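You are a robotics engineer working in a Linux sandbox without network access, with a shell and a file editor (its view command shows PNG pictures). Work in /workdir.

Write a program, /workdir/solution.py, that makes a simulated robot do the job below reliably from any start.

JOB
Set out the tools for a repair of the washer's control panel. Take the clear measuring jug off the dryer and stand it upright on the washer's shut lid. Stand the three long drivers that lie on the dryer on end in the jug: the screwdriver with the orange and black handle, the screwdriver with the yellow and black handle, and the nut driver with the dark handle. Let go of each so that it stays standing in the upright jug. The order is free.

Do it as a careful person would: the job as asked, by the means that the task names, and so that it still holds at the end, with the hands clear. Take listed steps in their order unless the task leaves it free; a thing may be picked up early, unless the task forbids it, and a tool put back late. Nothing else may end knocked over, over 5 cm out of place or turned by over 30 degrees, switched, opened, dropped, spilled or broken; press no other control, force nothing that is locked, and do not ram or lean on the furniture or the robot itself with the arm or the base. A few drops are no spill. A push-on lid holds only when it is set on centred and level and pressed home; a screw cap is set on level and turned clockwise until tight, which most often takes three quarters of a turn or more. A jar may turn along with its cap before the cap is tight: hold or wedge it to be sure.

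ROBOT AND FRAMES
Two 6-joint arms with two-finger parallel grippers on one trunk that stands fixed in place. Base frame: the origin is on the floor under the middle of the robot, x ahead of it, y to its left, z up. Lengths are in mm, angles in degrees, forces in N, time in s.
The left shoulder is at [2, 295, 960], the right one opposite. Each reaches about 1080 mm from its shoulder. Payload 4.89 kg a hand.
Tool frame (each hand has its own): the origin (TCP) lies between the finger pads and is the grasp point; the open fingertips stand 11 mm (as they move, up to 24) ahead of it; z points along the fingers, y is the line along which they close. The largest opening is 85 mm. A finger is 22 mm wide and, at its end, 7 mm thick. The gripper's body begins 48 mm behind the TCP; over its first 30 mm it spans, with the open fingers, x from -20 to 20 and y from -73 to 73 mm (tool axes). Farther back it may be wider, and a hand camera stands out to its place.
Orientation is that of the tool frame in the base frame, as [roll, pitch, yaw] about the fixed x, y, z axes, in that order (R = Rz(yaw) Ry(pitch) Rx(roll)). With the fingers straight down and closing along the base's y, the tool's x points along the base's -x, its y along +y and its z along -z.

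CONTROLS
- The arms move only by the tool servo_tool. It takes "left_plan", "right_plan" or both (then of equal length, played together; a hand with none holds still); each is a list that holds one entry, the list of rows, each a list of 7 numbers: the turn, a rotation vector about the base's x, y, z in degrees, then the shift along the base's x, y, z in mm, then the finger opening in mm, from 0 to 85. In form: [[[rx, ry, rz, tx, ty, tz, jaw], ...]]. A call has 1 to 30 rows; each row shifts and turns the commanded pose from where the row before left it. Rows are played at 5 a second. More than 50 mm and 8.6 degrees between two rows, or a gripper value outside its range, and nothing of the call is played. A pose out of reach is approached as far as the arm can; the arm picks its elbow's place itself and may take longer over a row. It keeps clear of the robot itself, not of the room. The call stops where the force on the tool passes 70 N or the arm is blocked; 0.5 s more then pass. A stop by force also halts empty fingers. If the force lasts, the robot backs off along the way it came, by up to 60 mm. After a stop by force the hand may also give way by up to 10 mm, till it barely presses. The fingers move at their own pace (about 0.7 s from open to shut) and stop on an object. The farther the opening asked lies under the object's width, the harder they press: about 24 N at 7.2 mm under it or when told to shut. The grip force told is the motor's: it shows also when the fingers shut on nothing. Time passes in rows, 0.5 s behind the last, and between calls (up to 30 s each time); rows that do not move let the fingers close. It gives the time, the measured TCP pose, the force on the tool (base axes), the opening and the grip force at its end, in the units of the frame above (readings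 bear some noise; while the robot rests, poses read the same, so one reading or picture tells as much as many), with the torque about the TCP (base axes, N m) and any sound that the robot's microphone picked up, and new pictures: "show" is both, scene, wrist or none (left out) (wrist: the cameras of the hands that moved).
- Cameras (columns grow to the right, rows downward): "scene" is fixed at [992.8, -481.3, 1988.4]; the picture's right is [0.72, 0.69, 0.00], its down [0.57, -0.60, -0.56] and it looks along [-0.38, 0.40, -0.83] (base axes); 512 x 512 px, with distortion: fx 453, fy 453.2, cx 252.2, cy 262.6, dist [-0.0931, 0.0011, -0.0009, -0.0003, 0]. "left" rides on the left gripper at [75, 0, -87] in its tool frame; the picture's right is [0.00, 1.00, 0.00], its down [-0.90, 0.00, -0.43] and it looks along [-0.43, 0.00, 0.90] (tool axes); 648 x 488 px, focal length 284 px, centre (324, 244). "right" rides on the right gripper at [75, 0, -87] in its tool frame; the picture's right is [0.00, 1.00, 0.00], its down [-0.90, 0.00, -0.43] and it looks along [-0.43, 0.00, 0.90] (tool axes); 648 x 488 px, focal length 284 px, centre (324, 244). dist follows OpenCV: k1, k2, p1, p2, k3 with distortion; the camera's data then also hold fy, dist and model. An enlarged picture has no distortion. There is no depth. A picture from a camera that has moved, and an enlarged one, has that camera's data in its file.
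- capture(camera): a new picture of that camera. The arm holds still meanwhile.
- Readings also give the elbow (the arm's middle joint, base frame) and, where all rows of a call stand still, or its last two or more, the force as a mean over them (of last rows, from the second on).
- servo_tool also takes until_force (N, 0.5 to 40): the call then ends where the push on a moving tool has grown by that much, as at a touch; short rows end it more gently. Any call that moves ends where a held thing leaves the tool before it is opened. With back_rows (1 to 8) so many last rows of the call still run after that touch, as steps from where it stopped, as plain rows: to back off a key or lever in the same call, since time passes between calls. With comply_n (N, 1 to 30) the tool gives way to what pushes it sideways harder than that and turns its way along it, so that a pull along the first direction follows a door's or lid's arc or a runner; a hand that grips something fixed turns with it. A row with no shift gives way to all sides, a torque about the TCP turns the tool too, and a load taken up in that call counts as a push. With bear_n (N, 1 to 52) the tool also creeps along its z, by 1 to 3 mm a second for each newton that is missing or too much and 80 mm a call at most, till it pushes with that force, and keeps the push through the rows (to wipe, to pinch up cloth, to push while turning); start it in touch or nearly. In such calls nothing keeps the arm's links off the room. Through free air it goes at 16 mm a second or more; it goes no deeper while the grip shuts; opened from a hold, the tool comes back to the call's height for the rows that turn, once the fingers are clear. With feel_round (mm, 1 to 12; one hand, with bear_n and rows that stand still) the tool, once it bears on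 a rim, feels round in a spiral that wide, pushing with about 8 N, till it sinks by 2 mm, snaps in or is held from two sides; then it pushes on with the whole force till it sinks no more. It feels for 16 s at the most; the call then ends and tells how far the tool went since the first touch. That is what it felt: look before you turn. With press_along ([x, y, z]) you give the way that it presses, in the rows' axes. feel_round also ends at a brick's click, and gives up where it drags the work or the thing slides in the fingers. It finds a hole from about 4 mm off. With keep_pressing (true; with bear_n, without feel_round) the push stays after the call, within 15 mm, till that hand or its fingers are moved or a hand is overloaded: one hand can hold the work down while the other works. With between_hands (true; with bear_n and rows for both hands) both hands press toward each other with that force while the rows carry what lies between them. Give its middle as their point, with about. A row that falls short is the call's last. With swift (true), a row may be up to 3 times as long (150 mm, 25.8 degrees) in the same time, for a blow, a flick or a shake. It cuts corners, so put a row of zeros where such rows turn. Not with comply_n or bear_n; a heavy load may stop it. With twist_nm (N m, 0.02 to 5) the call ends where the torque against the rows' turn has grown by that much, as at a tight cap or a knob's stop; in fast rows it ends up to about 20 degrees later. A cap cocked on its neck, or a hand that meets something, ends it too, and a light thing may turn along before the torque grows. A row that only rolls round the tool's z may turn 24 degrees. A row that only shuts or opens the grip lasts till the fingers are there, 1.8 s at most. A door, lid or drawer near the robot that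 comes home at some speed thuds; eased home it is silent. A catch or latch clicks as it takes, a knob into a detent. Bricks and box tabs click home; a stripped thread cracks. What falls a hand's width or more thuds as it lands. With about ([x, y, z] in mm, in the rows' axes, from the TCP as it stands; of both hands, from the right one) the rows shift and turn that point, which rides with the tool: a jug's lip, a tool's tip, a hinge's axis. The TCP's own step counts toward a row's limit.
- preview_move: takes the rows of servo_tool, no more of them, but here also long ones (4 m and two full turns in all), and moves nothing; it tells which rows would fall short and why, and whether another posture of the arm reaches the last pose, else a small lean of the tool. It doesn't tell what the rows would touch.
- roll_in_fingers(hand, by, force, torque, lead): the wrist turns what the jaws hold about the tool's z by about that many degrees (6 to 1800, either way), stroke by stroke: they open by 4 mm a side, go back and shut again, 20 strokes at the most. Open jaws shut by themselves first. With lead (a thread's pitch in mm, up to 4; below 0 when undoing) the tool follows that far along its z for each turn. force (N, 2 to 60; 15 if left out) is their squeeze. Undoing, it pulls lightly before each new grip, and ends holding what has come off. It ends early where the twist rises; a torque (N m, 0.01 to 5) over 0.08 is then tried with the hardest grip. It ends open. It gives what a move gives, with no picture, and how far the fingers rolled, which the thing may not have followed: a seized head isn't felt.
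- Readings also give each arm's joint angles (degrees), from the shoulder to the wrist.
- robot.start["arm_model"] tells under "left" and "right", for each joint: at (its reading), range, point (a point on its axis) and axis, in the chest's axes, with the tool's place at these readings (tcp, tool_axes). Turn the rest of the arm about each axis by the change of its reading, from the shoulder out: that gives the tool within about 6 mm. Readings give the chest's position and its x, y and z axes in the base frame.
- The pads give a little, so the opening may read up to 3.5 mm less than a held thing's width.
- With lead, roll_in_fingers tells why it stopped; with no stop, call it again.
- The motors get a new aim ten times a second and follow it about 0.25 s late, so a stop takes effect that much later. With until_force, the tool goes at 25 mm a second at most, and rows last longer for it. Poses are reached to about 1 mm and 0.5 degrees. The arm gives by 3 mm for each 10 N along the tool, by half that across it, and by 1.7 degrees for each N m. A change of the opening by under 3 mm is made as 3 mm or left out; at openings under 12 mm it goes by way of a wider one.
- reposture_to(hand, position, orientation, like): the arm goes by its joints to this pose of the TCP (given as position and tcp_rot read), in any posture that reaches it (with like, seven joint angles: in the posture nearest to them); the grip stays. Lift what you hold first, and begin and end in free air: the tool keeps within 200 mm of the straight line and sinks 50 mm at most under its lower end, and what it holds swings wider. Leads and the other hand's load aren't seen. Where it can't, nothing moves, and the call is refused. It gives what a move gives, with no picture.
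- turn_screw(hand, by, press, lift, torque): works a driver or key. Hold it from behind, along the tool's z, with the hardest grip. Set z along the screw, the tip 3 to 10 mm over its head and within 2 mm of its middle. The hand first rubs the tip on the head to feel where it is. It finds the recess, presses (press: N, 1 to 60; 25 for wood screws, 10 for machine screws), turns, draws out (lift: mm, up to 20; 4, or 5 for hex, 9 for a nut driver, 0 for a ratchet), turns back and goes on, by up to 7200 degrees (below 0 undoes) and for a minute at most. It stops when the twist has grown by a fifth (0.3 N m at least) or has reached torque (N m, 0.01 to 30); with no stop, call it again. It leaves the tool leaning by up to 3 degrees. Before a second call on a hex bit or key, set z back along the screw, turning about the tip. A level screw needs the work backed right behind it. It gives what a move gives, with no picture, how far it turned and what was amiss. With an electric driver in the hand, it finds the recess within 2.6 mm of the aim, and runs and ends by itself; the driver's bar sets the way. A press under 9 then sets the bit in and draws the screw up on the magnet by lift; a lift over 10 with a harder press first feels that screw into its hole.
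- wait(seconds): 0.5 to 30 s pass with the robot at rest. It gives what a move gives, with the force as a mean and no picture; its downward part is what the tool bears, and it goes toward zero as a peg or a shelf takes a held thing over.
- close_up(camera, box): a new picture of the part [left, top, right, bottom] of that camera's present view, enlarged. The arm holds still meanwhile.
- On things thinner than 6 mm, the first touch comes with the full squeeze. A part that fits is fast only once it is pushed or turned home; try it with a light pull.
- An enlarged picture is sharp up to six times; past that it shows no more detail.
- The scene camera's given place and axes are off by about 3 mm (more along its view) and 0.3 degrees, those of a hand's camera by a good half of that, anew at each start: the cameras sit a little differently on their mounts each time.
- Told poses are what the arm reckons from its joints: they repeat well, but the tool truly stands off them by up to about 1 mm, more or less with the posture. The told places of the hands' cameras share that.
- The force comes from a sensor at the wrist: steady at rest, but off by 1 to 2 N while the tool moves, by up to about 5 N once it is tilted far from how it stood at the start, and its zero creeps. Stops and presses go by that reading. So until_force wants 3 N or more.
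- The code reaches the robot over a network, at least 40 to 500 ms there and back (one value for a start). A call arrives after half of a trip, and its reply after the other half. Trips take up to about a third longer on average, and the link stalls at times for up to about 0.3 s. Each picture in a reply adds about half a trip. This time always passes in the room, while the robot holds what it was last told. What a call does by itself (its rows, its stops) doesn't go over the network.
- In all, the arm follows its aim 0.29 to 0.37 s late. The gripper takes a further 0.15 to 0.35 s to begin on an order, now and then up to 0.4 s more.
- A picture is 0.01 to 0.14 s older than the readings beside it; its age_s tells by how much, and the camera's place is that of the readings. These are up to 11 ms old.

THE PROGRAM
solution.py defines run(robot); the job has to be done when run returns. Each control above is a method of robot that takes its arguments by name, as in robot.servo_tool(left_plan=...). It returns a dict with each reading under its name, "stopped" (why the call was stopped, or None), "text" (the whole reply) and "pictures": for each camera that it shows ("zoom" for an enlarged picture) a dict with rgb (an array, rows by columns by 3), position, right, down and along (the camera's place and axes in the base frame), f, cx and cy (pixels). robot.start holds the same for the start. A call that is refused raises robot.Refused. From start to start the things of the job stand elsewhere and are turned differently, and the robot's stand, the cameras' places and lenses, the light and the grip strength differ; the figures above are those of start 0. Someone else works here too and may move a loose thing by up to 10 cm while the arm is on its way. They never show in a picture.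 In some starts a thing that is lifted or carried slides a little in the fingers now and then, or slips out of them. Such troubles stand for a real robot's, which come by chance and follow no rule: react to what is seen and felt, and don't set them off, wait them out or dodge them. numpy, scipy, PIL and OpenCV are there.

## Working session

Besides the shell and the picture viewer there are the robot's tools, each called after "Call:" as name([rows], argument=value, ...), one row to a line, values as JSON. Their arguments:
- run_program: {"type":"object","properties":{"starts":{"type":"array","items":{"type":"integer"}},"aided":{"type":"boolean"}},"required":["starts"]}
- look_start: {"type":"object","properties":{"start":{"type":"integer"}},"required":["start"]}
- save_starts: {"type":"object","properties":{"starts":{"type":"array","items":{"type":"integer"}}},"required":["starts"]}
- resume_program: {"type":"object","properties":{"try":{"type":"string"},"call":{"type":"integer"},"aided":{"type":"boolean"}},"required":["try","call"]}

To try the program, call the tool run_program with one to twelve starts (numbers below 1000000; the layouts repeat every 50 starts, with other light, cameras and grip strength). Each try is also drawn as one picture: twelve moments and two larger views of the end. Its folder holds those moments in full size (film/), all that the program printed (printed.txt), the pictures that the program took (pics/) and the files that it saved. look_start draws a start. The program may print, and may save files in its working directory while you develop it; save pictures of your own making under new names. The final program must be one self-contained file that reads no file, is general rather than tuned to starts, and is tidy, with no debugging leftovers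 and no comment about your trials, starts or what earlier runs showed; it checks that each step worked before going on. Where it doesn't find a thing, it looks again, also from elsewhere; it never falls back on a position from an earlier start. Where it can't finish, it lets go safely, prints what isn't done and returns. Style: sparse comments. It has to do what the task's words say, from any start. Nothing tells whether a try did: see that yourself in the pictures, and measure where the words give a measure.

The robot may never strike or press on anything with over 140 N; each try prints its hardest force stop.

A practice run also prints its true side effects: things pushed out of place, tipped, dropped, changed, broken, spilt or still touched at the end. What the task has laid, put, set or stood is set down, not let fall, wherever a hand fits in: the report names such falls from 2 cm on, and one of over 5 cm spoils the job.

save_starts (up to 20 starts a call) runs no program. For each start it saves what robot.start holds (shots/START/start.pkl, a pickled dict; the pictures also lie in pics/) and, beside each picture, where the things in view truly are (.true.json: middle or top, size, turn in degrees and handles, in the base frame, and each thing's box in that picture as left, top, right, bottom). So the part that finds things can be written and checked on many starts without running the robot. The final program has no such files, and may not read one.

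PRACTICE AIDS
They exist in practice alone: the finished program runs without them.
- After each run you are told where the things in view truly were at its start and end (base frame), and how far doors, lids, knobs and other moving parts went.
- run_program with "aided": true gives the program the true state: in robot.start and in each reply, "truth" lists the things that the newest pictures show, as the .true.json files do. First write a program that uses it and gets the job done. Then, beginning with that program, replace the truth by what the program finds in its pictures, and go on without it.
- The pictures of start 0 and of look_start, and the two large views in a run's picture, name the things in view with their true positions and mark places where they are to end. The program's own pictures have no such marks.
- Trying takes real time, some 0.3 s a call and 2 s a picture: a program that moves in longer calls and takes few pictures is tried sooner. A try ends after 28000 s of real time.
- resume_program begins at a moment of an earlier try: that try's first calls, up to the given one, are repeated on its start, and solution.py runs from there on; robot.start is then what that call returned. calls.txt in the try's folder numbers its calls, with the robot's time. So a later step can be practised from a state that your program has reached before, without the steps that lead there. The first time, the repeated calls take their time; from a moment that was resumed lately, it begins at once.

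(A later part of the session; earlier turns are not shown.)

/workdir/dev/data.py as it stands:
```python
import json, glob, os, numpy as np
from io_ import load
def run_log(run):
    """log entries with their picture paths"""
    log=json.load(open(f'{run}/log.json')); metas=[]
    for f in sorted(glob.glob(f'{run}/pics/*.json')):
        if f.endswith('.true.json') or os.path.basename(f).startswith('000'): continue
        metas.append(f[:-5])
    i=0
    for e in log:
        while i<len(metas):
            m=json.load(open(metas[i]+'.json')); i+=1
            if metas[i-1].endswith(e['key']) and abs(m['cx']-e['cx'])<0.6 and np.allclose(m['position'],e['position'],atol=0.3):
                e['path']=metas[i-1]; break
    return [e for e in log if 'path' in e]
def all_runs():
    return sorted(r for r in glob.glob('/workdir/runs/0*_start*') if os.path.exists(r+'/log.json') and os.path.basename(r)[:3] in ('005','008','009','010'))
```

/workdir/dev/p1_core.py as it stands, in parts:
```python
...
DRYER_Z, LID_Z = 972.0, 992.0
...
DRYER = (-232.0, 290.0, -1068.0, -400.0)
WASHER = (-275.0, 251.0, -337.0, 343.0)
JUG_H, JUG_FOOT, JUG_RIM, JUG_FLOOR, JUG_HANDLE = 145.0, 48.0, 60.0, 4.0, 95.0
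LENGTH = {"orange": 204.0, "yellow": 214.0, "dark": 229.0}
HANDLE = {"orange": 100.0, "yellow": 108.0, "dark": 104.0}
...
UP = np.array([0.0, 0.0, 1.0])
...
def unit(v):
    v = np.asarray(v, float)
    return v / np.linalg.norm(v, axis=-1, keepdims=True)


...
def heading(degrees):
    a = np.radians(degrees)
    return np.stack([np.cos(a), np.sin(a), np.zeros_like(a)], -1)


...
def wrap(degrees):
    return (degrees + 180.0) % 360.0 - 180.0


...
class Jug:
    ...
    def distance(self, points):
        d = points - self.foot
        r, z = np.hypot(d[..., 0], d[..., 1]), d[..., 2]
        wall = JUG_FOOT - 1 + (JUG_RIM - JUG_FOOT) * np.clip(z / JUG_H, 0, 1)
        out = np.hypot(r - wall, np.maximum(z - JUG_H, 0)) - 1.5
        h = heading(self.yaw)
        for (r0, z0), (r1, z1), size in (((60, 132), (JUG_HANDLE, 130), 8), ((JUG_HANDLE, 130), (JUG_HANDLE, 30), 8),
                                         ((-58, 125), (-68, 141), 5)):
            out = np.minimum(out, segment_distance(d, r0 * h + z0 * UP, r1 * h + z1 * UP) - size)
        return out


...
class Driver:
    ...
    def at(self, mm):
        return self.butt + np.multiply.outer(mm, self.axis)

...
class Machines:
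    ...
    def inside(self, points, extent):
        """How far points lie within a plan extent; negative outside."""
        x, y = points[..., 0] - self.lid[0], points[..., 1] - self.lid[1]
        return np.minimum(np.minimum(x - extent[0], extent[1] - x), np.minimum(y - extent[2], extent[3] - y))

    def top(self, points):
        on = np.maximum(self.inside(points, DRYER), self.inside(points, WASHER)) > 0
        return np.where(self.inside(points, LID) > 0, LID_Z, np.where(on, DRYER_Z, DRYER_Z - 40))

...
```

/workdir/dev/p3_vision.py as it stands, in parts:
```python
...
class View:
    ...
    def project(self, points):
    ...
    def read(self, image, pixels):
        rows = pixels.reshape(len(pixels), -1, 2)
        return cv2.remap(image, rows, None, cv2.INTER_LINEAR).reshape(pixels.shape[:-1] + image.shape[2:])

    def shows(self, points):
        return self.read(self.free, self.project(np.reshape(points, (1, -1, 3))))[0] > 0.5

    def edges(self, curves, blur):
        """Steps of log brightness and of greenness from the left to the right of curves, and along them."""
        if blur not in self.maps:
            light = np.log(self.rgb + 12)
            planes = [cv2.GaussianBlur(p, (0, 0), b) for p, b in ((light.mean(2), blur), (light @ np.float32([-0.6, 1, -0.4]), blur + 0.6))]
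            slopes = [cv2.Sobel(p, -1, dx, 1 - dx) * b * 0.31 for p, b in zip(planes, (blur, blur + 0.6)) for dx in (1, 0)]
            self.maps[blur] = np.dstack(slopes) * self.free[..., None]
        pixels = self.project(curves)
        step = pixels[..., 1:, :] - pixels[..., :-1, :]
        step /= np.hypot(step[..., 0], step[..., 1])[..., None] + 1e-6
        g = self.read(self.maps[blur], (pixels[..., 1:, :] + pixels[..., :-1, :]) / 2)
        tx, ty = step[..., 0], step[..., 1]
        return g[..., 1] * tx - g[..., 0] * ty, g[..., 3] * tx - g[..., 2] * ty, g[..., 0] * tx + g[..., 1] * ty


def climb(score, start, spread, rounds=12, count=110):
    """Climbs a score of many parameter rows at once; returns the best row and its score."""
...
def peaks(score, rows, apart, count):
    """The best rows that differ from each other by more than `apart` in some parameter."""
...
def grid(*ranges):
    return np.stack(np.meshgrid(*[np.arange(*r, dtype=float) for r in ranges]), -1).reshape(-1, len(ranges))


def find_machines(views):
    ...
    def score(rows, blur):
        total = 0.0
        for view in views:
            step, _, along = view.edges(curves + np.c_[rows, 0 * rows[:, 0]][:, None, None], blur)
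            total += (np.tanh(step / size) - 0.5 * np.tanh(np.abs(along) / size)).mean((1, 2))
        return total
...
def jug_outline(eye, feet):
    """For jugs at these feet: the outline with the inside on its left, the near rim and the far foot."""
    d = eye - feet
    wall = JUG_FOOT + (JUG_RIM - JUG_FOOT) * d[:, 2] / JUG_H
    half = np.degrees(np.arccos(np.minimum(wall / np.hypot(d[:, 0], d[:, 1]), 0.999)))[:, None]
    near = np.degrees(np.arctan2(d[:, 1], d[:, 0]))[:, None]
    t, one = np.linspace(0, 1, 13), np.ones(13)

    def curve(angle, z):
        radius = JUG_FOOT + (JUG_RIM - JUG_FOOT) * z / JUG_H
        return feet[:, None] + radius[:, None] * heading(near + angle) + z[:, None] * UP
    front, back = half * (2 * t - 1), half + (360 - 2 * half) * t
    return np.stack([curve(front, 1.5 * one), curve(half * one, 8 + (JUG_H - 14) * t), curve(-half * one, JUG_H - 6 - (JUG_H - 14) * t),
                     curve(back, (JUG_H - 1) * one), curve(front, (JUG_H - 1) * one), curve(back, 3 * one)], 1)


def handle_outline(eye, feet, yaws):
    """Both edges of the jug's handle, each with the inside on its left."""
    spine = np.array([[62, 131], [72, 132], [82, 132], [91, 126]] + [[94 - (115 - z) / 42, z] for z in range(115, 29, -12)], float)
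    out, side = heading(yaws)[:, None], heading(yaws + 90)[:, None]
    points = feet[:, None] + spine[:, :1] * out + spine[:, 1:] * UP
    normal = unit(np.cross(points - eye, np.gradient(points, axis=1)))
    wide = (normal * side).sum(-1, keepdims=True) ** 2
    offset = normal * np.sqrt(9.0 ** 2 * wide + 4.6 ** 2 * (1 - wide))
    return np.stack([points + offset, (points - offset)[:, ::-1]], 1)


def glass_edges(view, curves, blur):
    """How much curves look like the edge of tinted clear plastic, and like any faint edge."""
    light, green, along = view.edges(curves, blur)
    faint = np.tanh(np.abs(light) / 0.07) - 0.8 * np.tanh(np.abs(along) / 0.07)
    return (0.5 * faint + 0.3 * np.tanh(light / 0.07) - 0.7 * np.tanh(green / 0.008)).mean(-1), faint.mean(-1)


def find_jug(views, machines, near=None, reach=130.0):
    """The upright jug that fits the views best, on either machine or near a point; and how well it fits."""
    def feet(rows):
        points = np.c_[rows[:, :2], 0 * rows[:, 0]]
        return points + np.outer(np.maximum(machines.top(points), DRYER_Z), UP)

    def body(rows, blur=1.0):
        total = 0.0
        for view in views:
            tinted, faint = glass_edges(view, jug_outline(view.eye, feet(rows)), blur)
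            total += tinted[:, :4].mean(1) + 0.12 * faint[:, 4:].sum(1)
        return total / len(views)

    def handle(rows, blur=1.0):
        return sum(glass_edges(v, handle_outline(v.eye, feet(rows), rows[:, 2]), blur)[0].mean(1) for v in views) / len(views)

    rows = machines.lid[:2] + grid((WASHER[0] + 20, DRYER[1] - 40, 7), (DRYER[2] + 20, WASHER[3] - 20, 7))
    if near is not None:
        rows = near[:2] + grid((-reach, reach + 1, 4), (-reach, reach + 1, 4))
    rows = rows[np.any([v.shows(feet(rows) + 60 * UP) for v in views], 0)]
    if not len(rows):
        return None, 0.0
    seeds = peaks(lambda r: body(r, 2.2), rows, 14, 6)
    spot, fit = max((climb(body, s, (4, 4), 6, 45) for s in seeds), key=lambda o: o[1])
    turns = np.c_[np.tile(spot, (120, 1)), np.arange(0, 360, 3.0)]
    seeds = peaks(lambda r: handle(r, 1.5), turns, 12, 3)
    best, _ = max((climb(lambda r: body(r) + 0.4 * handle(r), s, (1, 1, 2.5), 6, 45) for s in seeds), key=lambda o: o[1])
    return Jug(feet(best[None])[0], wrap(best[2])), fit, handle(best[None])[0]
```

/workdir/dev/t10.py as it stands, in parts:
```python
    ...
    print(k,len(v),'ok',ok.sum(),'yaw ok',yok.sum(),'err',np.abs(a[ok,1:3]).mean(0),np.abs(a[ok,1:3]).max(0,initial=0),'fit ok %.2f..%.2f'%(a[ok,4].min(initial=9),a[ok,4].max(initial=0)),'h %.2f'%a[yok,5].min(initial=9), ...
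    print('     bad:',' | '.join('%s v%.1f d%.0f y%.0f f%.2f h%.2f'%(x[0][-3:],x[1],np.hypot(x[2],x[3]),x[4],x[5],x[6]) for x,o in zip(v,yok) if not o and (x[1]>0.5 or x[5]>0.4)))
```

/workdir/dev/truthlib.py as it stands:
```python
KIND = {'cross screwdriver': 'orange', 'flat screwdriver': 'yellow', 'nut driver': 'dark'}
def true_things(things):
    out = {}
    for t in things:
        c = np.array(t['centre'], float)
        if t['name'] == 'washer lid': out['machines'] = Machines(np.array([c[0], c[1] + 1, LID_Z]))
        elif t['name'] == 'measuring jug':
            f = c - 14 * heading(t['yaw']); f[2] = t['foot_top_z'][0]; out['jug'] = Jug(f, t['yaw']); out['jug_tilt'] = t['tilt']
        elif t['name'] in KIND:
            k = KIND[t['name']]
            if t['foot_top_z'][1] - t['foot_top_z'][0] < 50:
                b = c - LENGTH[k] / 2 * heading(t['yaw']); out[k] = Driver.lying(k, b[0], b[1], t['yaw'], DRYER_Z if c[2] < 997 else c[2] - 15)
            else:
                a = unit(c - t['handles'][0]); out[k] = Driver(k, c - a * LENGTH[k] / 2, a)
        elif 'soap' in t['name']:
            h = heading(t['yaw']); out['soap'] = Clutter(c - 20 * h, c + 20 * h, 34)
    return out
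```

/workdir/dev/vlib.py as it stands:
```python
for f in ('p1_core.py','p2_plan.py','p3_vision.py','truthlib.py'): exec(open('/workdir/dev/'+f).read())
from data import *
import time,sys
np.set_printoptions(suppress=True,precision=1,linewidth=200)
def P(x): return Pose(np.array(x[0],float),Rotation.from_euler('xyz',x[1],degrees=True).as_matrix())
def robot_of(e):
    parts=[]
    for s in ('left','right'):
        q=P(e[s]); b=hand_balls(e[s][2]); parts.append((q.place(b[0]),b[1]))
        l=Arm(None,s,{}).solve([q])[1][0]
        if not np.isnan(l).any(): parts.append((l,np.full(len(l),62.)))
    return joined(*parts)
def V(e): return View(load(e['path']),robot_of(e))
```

View /tmp/a.png

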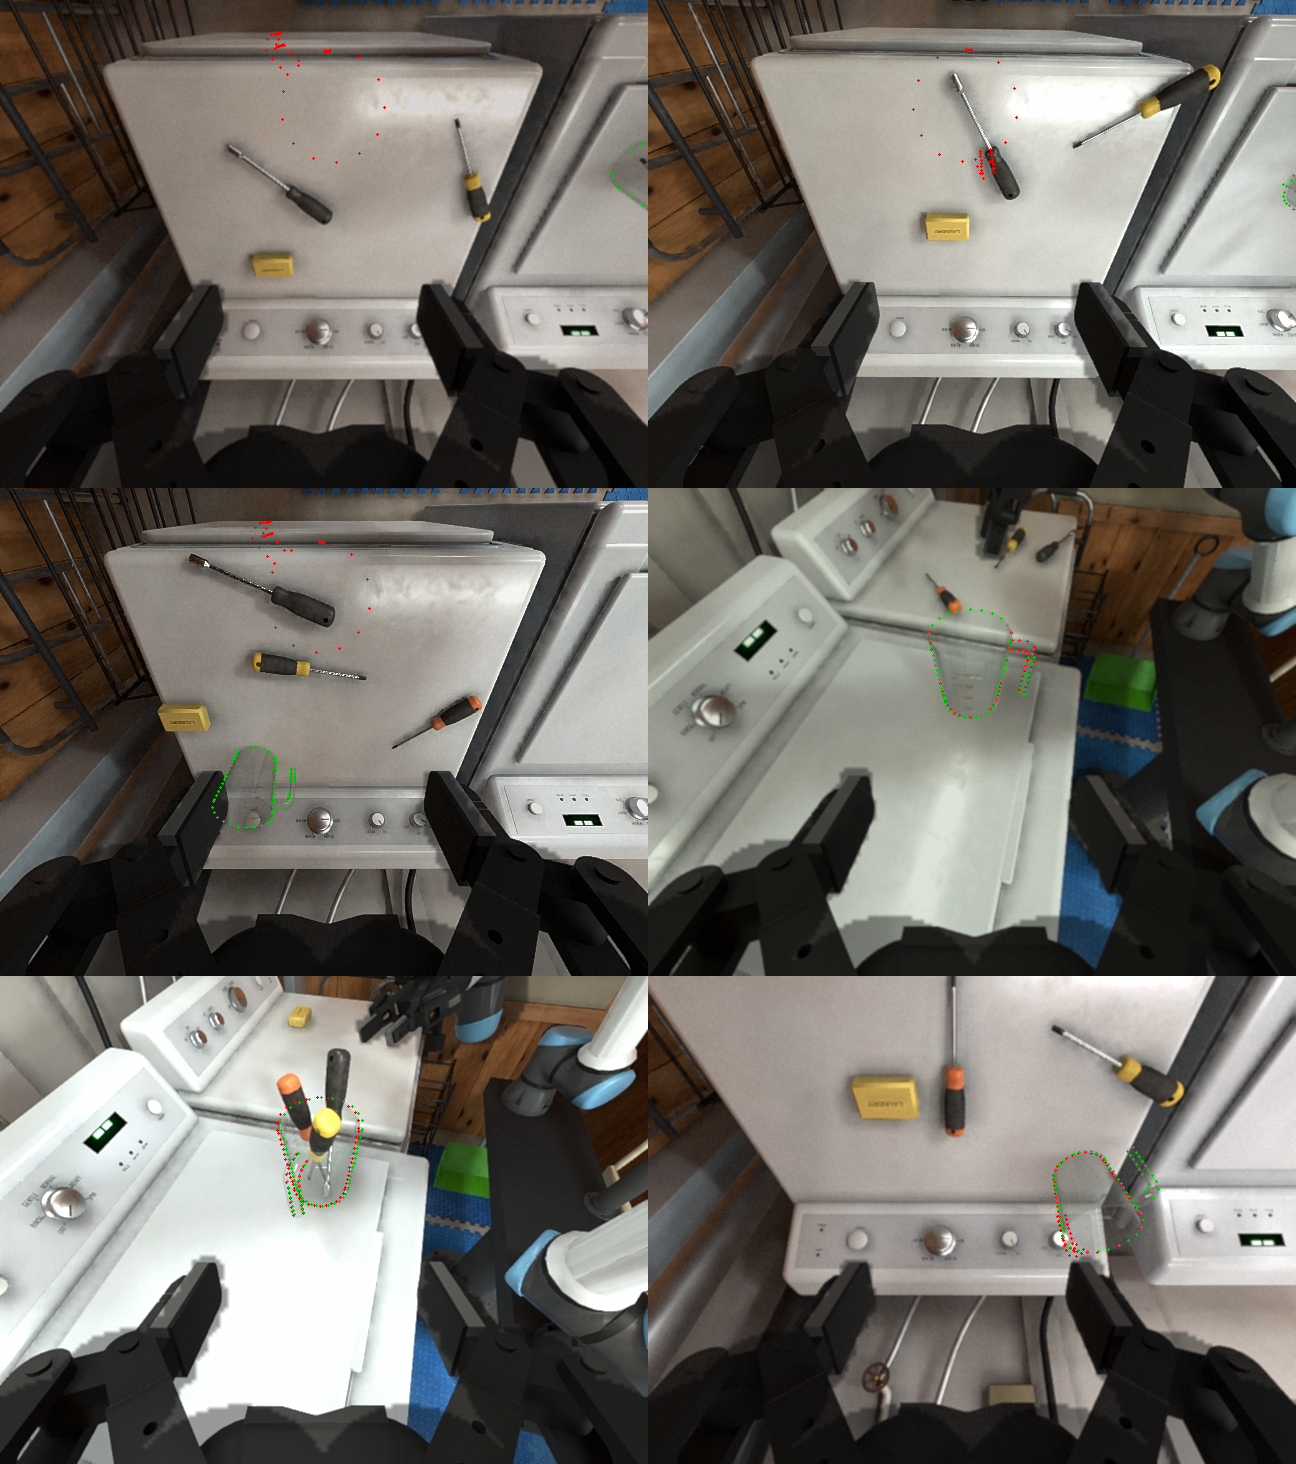

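```bash
cd /workdir/dev && python3 - <<'EOF'
s=open('p3_vision.py').read()
s=s.replace('''        """Steps of log brightness and of greenness from the left to the right of curves, and along them."""''','''        """Per piece of the curves: the steps of light and of green from left to right, of light along it, and its length."""''')
s=s.replace('''        step /= np.hypot(step[..., 0], step[..., 1])[..., None] + 1e-6
''','''        length = np.hypot(step[..., 0], step[..., 1]) + 1e-6
''')
s=s.replace('''        tx, ty = step[..., 0], step[..., 1]
        return g[..., 1] * tx - g[..., 0] * ty, g[..., 3] * tx - g[..., 2] * ty, g[..., 0] * tx + g[..., 1] * ty''','''        tx, ty = step[..., 0] / length, step[..., 1] / length
        return g[..., 1] * tx - g[..., 0] * ty, g[..., 3] * tx - g[..., 2] * ty, g[..., 0] * tx + g[..., 1] * ty, length''')
s=s.replace("step, _, along = view.edges(","step, _, along, _ = view.edges(")
old=s[s.index("def glass_edges"):]
new='''def glass_edges(view, curves, blur):
    """How much each piece looks like the edge of tinted clear plastic, and like any faint edge; and its length."""
    light, green, along, length = view.edges(curves, blur)
    faint = np.tanh(np.abs(light) / 0.07) - 0.8 * np.tanh(np.abs(along) / 0.07)
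    return 0.5 * faint + 0.3 * np.tanh(light / 0.07) - 0.7 * np.tanh(green / 0.008), faint, length


def find_jug(views, machines, near=None, reach=130.0):
    """The upright jug that fits the views best, on either machine or near a point; and how well it fits."""
    def feet(rows):
        points = np.c_[rows[:, :2], 0 * rows[:, 0]]
        return points + np.outer(np.maximum(machines.top(points), DRYER_Z), UP)

    def body(rows, blur=1.0):
        total = 0.0
        for view in views:
            tinted, faint, length = glass_edges(view, jug_outline(view.eye, feet(rows)), blur)
            value = np.concatenate([tinted[:, :4], 0.5 * faint[:, 4:]], 1)
            total += (value * length).sum((1, 2)) / (length[:, :4].sum((1, 2)) + 40)
        return total / len(views)

    def handle(rows, blur=1.0):
        total = 0.0
        for view in views:
            tinted, _, length = glass_edges(view, handle_outline(view.eye, feet(rows), rows[:, 2]), blur)
            one, other = tinted[:, 0], tinted[:, 1, ::-1]
            total += ((np.minimum(one, other) + 0.15 * (one + other)) * length[:, 0]).sum(1) / (length[:, 0].sum(1) + 15)
        return total / len(views)

    rows = machines.lid[:2] + grid((WASHER[0] + 20, DRYER[1] - 40, 7), (DRYER[2] + 20, WASHER[3] - 20, 7))
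    if near is not None:
        rows = near[:2] + grid((-reach, reach + 1, 4), (-reach, reach + 1, 4))
    rows = rows[np.any([v.shows(feet(rows) + 60 * UP) for v in views], 0)]
    if not len(rows):
        return None, 0.0
    seeds = peaks(lambda r: body(r, 2.2), rows, 14, 6)
    spot, fit = max((climb(body, s, (4, 4), 6, 45) for s in seeds), key=lambda o: o[1])
    turns = np.c_[np.tile(spot, (180, 1)), np.arange(0, 360, 2.0)]
    seeds = peaks(handle, turns, 12, 3)
    best, _ = max((climb(lambda r: body(r) + 0.4 * handle(r), s, (1, 1, 2.5), 6, 45) for s in seeds), key=lambda o: o[1])
    return Jug(feet(best[None])[0], wrap(best[2])), fit, handle(best[None])[0]
'''
s=s.replace(old,new).replace("t, one = np.linspace(0, 1, 13), np.ones(13)","t, one = np.linspace(0, 1, 17), np.ones(17)")
open('p3_vision.py','w').write(s)
s=open('t10.py').read()
s=s.replace("<6)","<9)").replace("(x[1]>0.5 or x[5]>0.4)","(x[1]>0.7 or x[5]>0.5)")
open('t10.py','w').write(s)
EOF
time python3 t10.py
```

```text
('survey', 'left') 18 ok 12 yaw ok 4 err [3.5 2.9] [6.  6.6] fit ok 0.44..0.92 h 0.46 t 0.1
     bad: rt0 v0.9 d15 y-109 f0.85 h0.25 | rt1 v0.9 d3 y58 f0.91 h0.41 | rt2 v0.6 d2 y-158 f0.54 h0.20 | t10 v0.9 d7 y-113 f0.74 h0.43 | t13 v0.7 d8 y-176 f0.67 h0.43 | t16 v0.6 d5 y-175 f0.57 h0.38 | rt6 v0.7 d8 y154 f0.67 h0.31 | rt8 v1.0 d5 y-76 f0.81 h0.32
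('survey', 'right') 18 ok 17 yaw ok 13 err [2.6 1.6] [4.8 5.9] fit ok 0.63..1.05 h 0.34 t 0.1
     bad: rt0 v1.0 d4 y9 f0.93 h0.61 | rt1 v1.0 d5 y36 f0.99 h0.24 | t15 v1.0 d3 y-24 f0.93 h0.32 | rt9 v0.9 d3 y-167 f0.87 h0.43
('overview', 'right') 67 ok 15 yaw ok 14 err [2.7 1.7] [6.6 5.3] fit ok 0.49..1.03 h 0.23 t 0.1
     bad: t10 v0.9 d424 y168 f0.41 h0.36 | t15 v0.8 d382 y40 f0.32 h0.13 | rt8 v0.8 d5 y68 f0.49 h0.28 | rt9 v0.7 d596 y160 f0.36 h0.22
('back', 'right') 18 ok 18 yaw ok 16 err [1.8 1.4] [4.7 4.2] fit ok 0.68..1.04 h 0.25 t 0.1
     bad: t16 v1.0 d2 y-9 f0.96 h0.48 | rt9 v1.0 d2 y-119 f0.75 h0.40
('empty', 'left') 18 ok 14 yaw ok 10 err [2.3 4.7] [5.5 8.2] fit ok 0.55..1.00 h 0.33 t 0.2
     bad: rt1 v1.0 d12 y2 f0.99 h0.56 | rt3 v1.0 d10 y-2 f0.90 h0.81 | rt5 v0.8 d11 y-4 f0.73 h0.36 | t11 v0.7 d7 y-11 f0.71 h0.39 | t12 v0.9 d3 y108 f0.76 h0.33 | t13 v1.0 d6 y168 f0.84 h0.32 | t14 v0.9 d8 y110 f0.81 h0.44 | t15 v1.0 d13 y-1 f0.89 h0.69
('prejug', 'right') 22 ok 22 yaw ok 15 err [1.8 1.3] [4.5 3.6] fit ok 0.62..0.97 h 0.23 t 0.1
     bad: rt0 v1.0 d4 y-89 f0.78 h0.18 | rt1 v1.0 d4 y-76 f0.96 h0.23 | rt2 v1.0 d6 y-100 f0.88 h0.26 | rt4 v1.0 d2 y-92 f0.85 h0.33 | t12 v1.0 d0 y-156 f0.78 h0.30 | t16 v1.0 d4 y9 f0.77 h0.35 | rt9 v1.0 d1 y-152 f0.87 h0.31
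('jugset', 'right') 19 ok 19 yaw ok 18 err [1.8 1.7] [3.8 4.7] fit ok 0.76..1.03 h 0.19 t 0.1
     bad: rt9 v1.0 d3 y-161 f0.89 h0.24
('jugset', 'left') 19 ok 19 yaw ok 18 err [1.6 2.3] [3.4 7.3] fit ok 0.76..1.01 h 0.19 t 0.1
     bad: t13 v1.0 d4 y36 f0.76 h0.14
('stood_orange', 'right') 17 ok 17 yaw ok 8 err [1.9 1.8] [5.2 4.4] fit ok 0.64..0.94 h 0.23 t 0.1
     bad: rt1 v0.9 d6 y15 f0.83 h0.31 | rt4 v1.0 d3 y-177 f0.82 h0.21 | t12 v1.0 d1 y123 f0.76 h0.34 | t13 v0.8 d4 y-42 f0.66 h0.11 | t15 v1.0 d1 y15 f0.81 h0.22 | t16 v1.0 d3 y170 f0.74 h0.27 | rt6 v1.0 d5 y125 f0.94 h0.43 | rt8 v1.0 d4 y-13 f0.64 h0.31 | rt9 v1.0 d3 y154 f0.82 h0.37
('stood_orange', 'left') 17 ok 17 yaw ok 16 err [1.9 2.3] [4.6 5.9] fit ok 0.71..1.00 h 0.31 t 0.2
     bad: t16 v1.0 d5 y79 f0.86 h0.16
('stood_dark', 'right') 17 ok 16 yaw ok 7 err [2.3 3.9] [5.8 8. ] fit ok 0.51..0.75 h 0.36 t 0.1
     bad: rt0 v0.7 d4 y-63 f0.58 h0.45 | rt3 v0.8 d8 y9 f0.62 h0.27 | rt4 v0.9 d3 y-170 f0.67 h0.35 | t11 v0.9 d2 y-65 f0.69 h0.34 | t12 v0.8 d2 y103 f0.55 h0.33 | t14 v0.8 d3 y-28 f0.73 h0.23 | t15 v0.8 d5 y153 f0.74 h0.26 | rt8 v0.8 d8 y-19 f0.64 h0.34 | rt9 v0.8 d9 y133 f0.68 h0.35
('stood_dark', 'left') 17 ok 17 yaw ok 12 err [2.1 2.9] [5.8 6.2] fit ok 0.68..0.88 h 0.31 t 0.2
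     bad: rt2 v1.0 d3 y73 f0.88 h0.32 | rt4 v1.0 d5 y49 f0.84 h0.24 | t11 v1.0 d6 y-128 f0.74 h0.43 | t12 v1.0 d2 y59 f0.81 h0.23 | rt7 v1.0 d7 y-120 f0.81 h0.42
('atjug', 'right') 13 ok 13 yaw ok 2 err [1.5 1.8] [3.4 3.7] fit ok 0.44..0.63 h 0.14 t 0.1
     bad: t10 v0.9 d3 y-60 f0.45 h0.13 | t12 v0.9 d2 y141 f0.51 h0.34 | t12 v0.9 d2 y-146 f0.51 h0.27 | t13 v0.9 d3 y-75 f0.62 h0.21 | t14 v0.9 d2 y-27 f0.52 h0.18 | t15 v0.9 d1 y9 f0.44 h0.25 | t16 v0.9 d4 y78 f0.49 h0.25 | t17 v0.9 d4 y34 f0.50 h0.17 | rt6 v0.9 d3 y-163 f0.58 h0.24 | rt8 v0.9 d4 y-23 f0.49 h0.24 | rt9 v0.9 d3 y142 f0.62 h0.35
real	0m41.022s
user	0m40.499s
sys	0m2.228s
```

```bash
cd /workdir/dev && cat > t13.py <<'EOF'
from vlib import *
import vlib
E=[]
for run in all_runs():
    for e in run_log(run):
        if (e['tag'],e['cam']) in (('back','right'),('prejug','right'),('jugset','right'),('jugset','left')):
            T=true_things(e['truth']); J=T['jug']; v=V(e)
            if T['jug_tilt']>1: continue
            F=find_jug([v],T['machines'],J.foot,8)[0]
            v.rgb=None; v.free=None; v.maps={1.0:v.maps[1.0]}
            E.append((F.foot,J.yaw,v))
def outline(q,eye,feet,yaws):
    r0,r1,zt,zb,w,t,rad,w2=q
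    a=np.radians([0,30,60,90])
    spine=np.array([[63,zt],[70,zt]]+[[r0-rad+rad*np.sin(x),zt-rad+rad*np.cos(x)] for x in a]+[[r0+(r1-r0)*u,(zt-rad)+(zb-zt+rad)*u] for u in np.linspace(0,1,8)[1:]])
    out, side = heading(yaws)[:, None], heading(yaws + 90)[:, None]
    points = feet[:, None] + spine[:, :1] * out + spine[:, 1:] * UP
    normal = unit(np.cross(points - eye, np.gradient(points, axis=1)))
    wide = np.abs((normal * side).sum(-1, keepdims=True))
    ww=np.linspace(w,w2,len(spine))[:,None]
    offset = normal * (t+(ww-t)*wide)
    return np.stack([points + offset, (points - offset)[:, ::-1]], 1)
def total(q):
    s=[]
    for foot,yaw,v in E:
        y=yaw+np.arange(-4,4.1,1.0); c=outline(q,v.eye,np.tile(foot,(len(y),1)),y)
        t,_,l=glass_edges(v,c,1.0); a,b=t[:,0],t[:,1,::-1]
        s.append((((np.minimum(a,b)+0.15*(a+b))*l[:,0]).sum(1)/(l[:,0].sum(1)+15)).max())
    return np.mean(s)
q0=[94,92,132,31,9,4.6,14,9]; print(total(q0))
print(climb(lambda rows:np.array([total(r) for r in rows]),q0,[2,2,2,3,1.5,1,2,1.5],14,45))
EOF
time python3 t13.py
```

```text
0.46630058
(array([ 95.3,  92.1, 133.2,  28.3,  11.9,   4.9,  16.6,  11. ]), 0.7146140336990356)
real	0m14.842s
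user	0m14.729s
sys	0m0.328s
```

```bash
cd /workdir/dev && python3 - <<'EOF'
s=open('p3_vision.py').read()
old=s[s.index("    spine = np.array([[62"):s.index("    return np.stack([points + offset")]
new='''    spine = np.r_[[[63, 133], [70, 133], [79, 133], [87, 131], [93, 125]], np.linspace([95, 117], [92, 29], 8)]
    out, side = heading(yaws)[:, None], heading(yaws + 90)[:, None]
    points = feet[:, None] + spine[:, :1] * out + spine[:, 1:] * UP
    normal = unit(np.cross(points - eye, np.gradient(points, axis=1)))
    offset = normal * (4.9 + 6.6 * np.abs((normal * side).sum(-1, keepdims=True)))
'''
open('p3_vision.py','w').write(s.replace(old,new))
s=open('p1_core.py').read()
s=s.replace("((60, 132), (JUG_HANDLE, 130), 8), ((JUG_HANDLE, 130), (JUG_HANDLE, 30), 8)","((60, 131), (JUG_HANDLE, 128), 10), ((JUG_HANDLE, 128), (JUG_HANDLE, 30), 10)").replace("4.0, 95.0","4.0, 93.0")
open('p1_core.py','w').write(s)
EOF
time python3 t10.py | cut -c1-330
```

```text
('survey', 'left') 18 ok 12 yaw ok 6 err [2.9 2.3] [6.4 6.3] fit ok 0.44..0.92 h 0.41 t 0.1
     bad: rt0 v0.9 d15 y-147 f0.85 h0.30 | rt2 v0.6 d3 y-153 f0.54 h0.23 | t13 v0.7 d9 y-177 f0.67 h0.35 | t16 v0.6 d6 y-176 f0.57 h0.33 | rt6 v0.7 d2 y148 f0.67 h0.36 | rt8 v1.0 d4 y-77 f0.81 h0.43
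('survey', 'right') 18 ok 17 yaw ok 14 err [2.8 1.7] [6.7 5.9] fit ok 0.63..1.05 h 0.37 t 0.1
     bad: rt1 v1.0 d6 y35 f0.99 h0.18 | t15 v1.0 d3 y-84 f0.93 h0.34 | rt9 v0.9 d3 y-168 f0.87 h0.40
('overview', 'right') 67 ok 15 yaw ok 14 err [2.7 1.7] [6.3 5.3] fit ok 0.49..1.03 h 0.29 t 0.1
     bad: t10 v0.9 d425 y52 f0.41 h0.27 | t15 v0.8 d382 y41 f0.32 h0.12 | rt8 v0.8 d5 y58 f0.49 h0.40 | rt9 v0.7 d596 y14 f0.36 h0.15
('back', 'right') 18 ok 18 yaw ok 17 err [2.  1.4] [4.6 4.3] fit ok 0.68..1.04 h 0.42 t 0.1
     bad: rt9 v1.0 d2 y-117 f0.75 h0.32
('empty', 'left') 18 ok 15 yaw ok 11 err [2.3 4.2] [5.9 8.5] fit ok 0.55..1.00 h 0.42 t 0.2
     bad: rt1 v1.0 d12 y1 f0.99 h0.68 | rt5 v0.8 d10 y-170 f0.73 h0.43 | t12 v0.9 d2 y109 f0.76 h0.45 | t13 v1.0 d7 y167 f0.84 h0.35 | t14 v0.9 d7 y109 f0.81 h0.42 | t15 v1.0 d10 y-0 f0.89 h0.92 | t16 v1.0 d2 y-149 f0.79 h0.39
('prejug', 'right') 22 ok 22 yaw ok 21 err [1.6 1.3] [3.7 4.2] fit ok 0.62..0.97 h 0.30 t 0.1
     bad: t15 v1.0 d2 y12 f0.72 h0.25
('jugset', 'right') 19 ok 19 yaw ok 19 err [1.6 1.7] [3.8 4.7] fit ok 0.76..1.03 h 0.58 t 0.1
     bad: 
('jugset', 'left') 19 ok 19 yaw ok 19 err [1.5 2. ] [3.7 4.4] fit ok 0.76..1.01 h 0.30 t 0.1
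     bad: 
('stood_orange', 'right') 17 ok 17 yaw ok 13 err [2.  1.8] [5.  4.4] fit ok 0.64..0.94 h 0.28 t 0.1
     bad: rt1 v0.9 d6 y18 f0.83 h0.30 | t13 v0.8 d4 y-164 f0.66 h0.29 | t15 v1.0 d1 y11 f0.81 h0.35 | rt8 v1.0 d4 y-12 f0.64 h0.31
('stood_orange', 'left') 17 ok 17 yaw ok 16 err [1.8 2.2] [4.7 6.6] fit ok 0.71..1.00 h 0.38 t 0.2
     bad: t16 v1.0 d4 y-24 f0.86 h0.28
('stood_dark', 'right') 17 ok 16 yaw ok 13 err [2.3 3.8] [5.4 8.1] fit ok 0.51..0.75 h 0.32 t 0.1
     bad: rt0 v0.7 d4 y-63 f0.58 h0.62 | t15 v0.8 d4 y-41 f0.74 h0.28 | rt8 v0.8 d8 y46 f0.64 h0.35
('stood_dark', 'left') 17 ok 17 yaw ok 14 err [2.1 3. ] [5.1 5.7] fit ok 0.68..0.88 h 0.32 t 0.2
     bad: rt2 v1.0 d5 y-165 f0.88 h0.37 | rt4 v1.0 d5 y-12 f0.84 h0.23 | t12 v1.0 d2 y60 f0.81 h0.43
('atjug', 'right') 13 ok 13 yaw ok 4 err [1.4 1.9] [3.7 4.1] fit ok 0.44..0.63 h 0.14 t 0.1
     bad: t10 v0.9 d3 y88 f0.45 h0.12 | t12 v0.9 d2 y90 f0.51 h0.16 | t13 v0.9 d3 y-40 f0.62 h0.20 | t16 v0.9 d4 y-161 f0.49 h0.20 | t17 v0.9 d4 y170 f0.50 h0.28 | rt6 v0.9 d4 y-154 f0.58 h0.20 | rt7 v0.9 d1 y-70 f0.63 h0.12 | rt8 v0.9 d4 y-20 f0.49 h0.27 | rt9 v0.9 d4 y-96 f0.62 h0.18
real	0m40.132s
user	0m39.814s
sys	0m2.014s
```

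```bash
cd /workdir/dev && cat > t14.py <<'EOF'
from vlib import *
np.set_printoptions(precision=2)
S={}
for run in all_runs():
    for e in run_log(run):
        if e['cam']=='scene' or e['key']=='zoom': continue
        if not (e['tag'] in ('overview','back') or e['tag'].startswith('pre_')): continue
        T=true_things(e['truth']); v=V(e); M=T['machines']
        pts=np.c_[M.lid[:2]+grid((-200,240,20),(-1040,320,20)),np.zeros(22*68)]; pts[:,2]=M.top(pts); pts=pts[pts[:,2]>960]; pts=pts[v.shows(pts)]
        top=v.read(v.rgb,v.project(pts[None]))[0]; white=np.median(top,0)
        for k in LENGTH:
            D=T[k]
            if abs(D.axis[2])>0.2: continue
            H=HANDLE[k]
            for name,s in (('cap',0.05),('mid',0.45),('neck',0.9)):
                p=D.at(s*H); m=v.eye-p; m=unit(m-(m@D.axis)*D.axis); q=p+m*12
                if v.shows(q)[0]: S.setdefault((k,name),[]).append(v.read(v.rgb,v.project(q[None,None]))[0,0]/white)
            n=unit(np.cross(D.axis,UP))
            q=D.at(0.45*H)+np.outer([-21,21],n)
            if v.shows(q).all() and M.inside(q,DRYER).min()>30: S.setdefault(('shadow',''),[]).append(v.read(v.rgb,v.project(q[None]))[0].min(0)/white)
        S.setdefault(('white',''),[]).append(white/255); S.setdefault(('top5',''),[]).append(np.percentile(top,12,0)/white)
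for k,v in S.items():
    v=np.array(v); print(k,len(v),*[np.percentile(v,p,0) for p in (3,50,97)],' (r-b)/r',np.percentile((v[:,0]-v[:,2])/v[:,0],[3,50,97]),'(g-b)/(r-b)',np.percentile((v[:,1]-v[:,2])/(v[:,0]-v[:,2]+1e-6),[3,50,97]))
EOF
python3 t14.py
```

```text
('orange', 'cap') 79 [0.71 0.36 0.2 ] [1.06 0.6  0.42] [1.27 0.8  0.6 ]  (r-b)/r [0.42 0.61 0.72] (g-b)/(r-b) [0.28 0.32 0.35]
('orange', 'mid') 79 [0.25 0.23 0.22] [0.31 0.3  0.29] [0.4  0.39 0.37]  (r-b)/r [0.03 0.07 0.15] (g-b)/(r-b) [0.19 0.54 0.93]
('orange', 'neck') 78 [0.78 0.41 0.26] [1.06 0.63 0.42] [1.24 0.8  0.59]  (r-b)/r [0.51 0.6  0.69] (g-b)/(r-b) [0.29 0.31 0.34]
('shadow', '') 202 [0.2  0.19 0.18] [0.55 0.54 0.54] [0.93 0.93 0.94]  (r-b)/r [-0.06  0.01  0.16] (g-b)/(r-b) [-1.07  0.4   3.24]
('yellow', 'cap') 97 [0.74 0.56 0.22] [1.05 0.87 0.39] [1.31 1.16 0.6 ]  (r-b)/r [0.48 0.63 0.71] (g-b)/(r-b) [0.67 0.73 0.81]
('yellow', 'mid') 100 [0.23 0.21 0.2 ] [0.32 0.3  0.29] [0.39 0.38 0.37]  (r-b)/r [0.03 0.09 0.15] (g-b)/(r-b) [0.24 0.55 1.05]
('yellow', 'neck') 101 [0.76 0.59 0.26] [1.03 0.87 0.4 ] [1.26 1.13 0.59]  (r-b)/r [0.49 0.62 0.68] (g-b)/(r-b) [0.67 0.74 0.79]
('dark', 'cap') 90 [0.17 0.14 0.12] [0.3  0.29 0.29] [0.64 0.65 0.64]  (r-b)/r [-0.03  0.06  0.34] (g-b)/(r-b) [-0.33  0.39  3.09]
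('dark', 'mid') 87 [0.22 0.2  0.18] [0.3  0.29 0.27] [0.37 0.36 0.34]  (r-b)/r [0.04 0.1  0.21] (g-b)/(r-b) [0.25 0.54 0.87]
('dark', 'neck') 83 [0.24 0.21 0.19] [0.32 0.3  0.29] [0.5 0.5 0.5]  (r-b)/r [-0.02  0.09  0.22] (g-b)/(r-b) [-0.69  0.4   1.29]
('white', '') 168 [0.59 0.56 0.53] [0.73 0.71 0.66] [0.86 0.83 0.8 ]  (r-b)/r [0.03 0.09 0.15] (g-b)/(r-b) [0.33 0.64 1.01]
('top5', '') 168 [0.48 0.43 0.34] [0.81 0.79 0.76] [0.89 0.87 0.87]  (r-b)/r [0.01 0.05 0.26] (g-b)/(r-b) [0.17 0.53 1.77]
```

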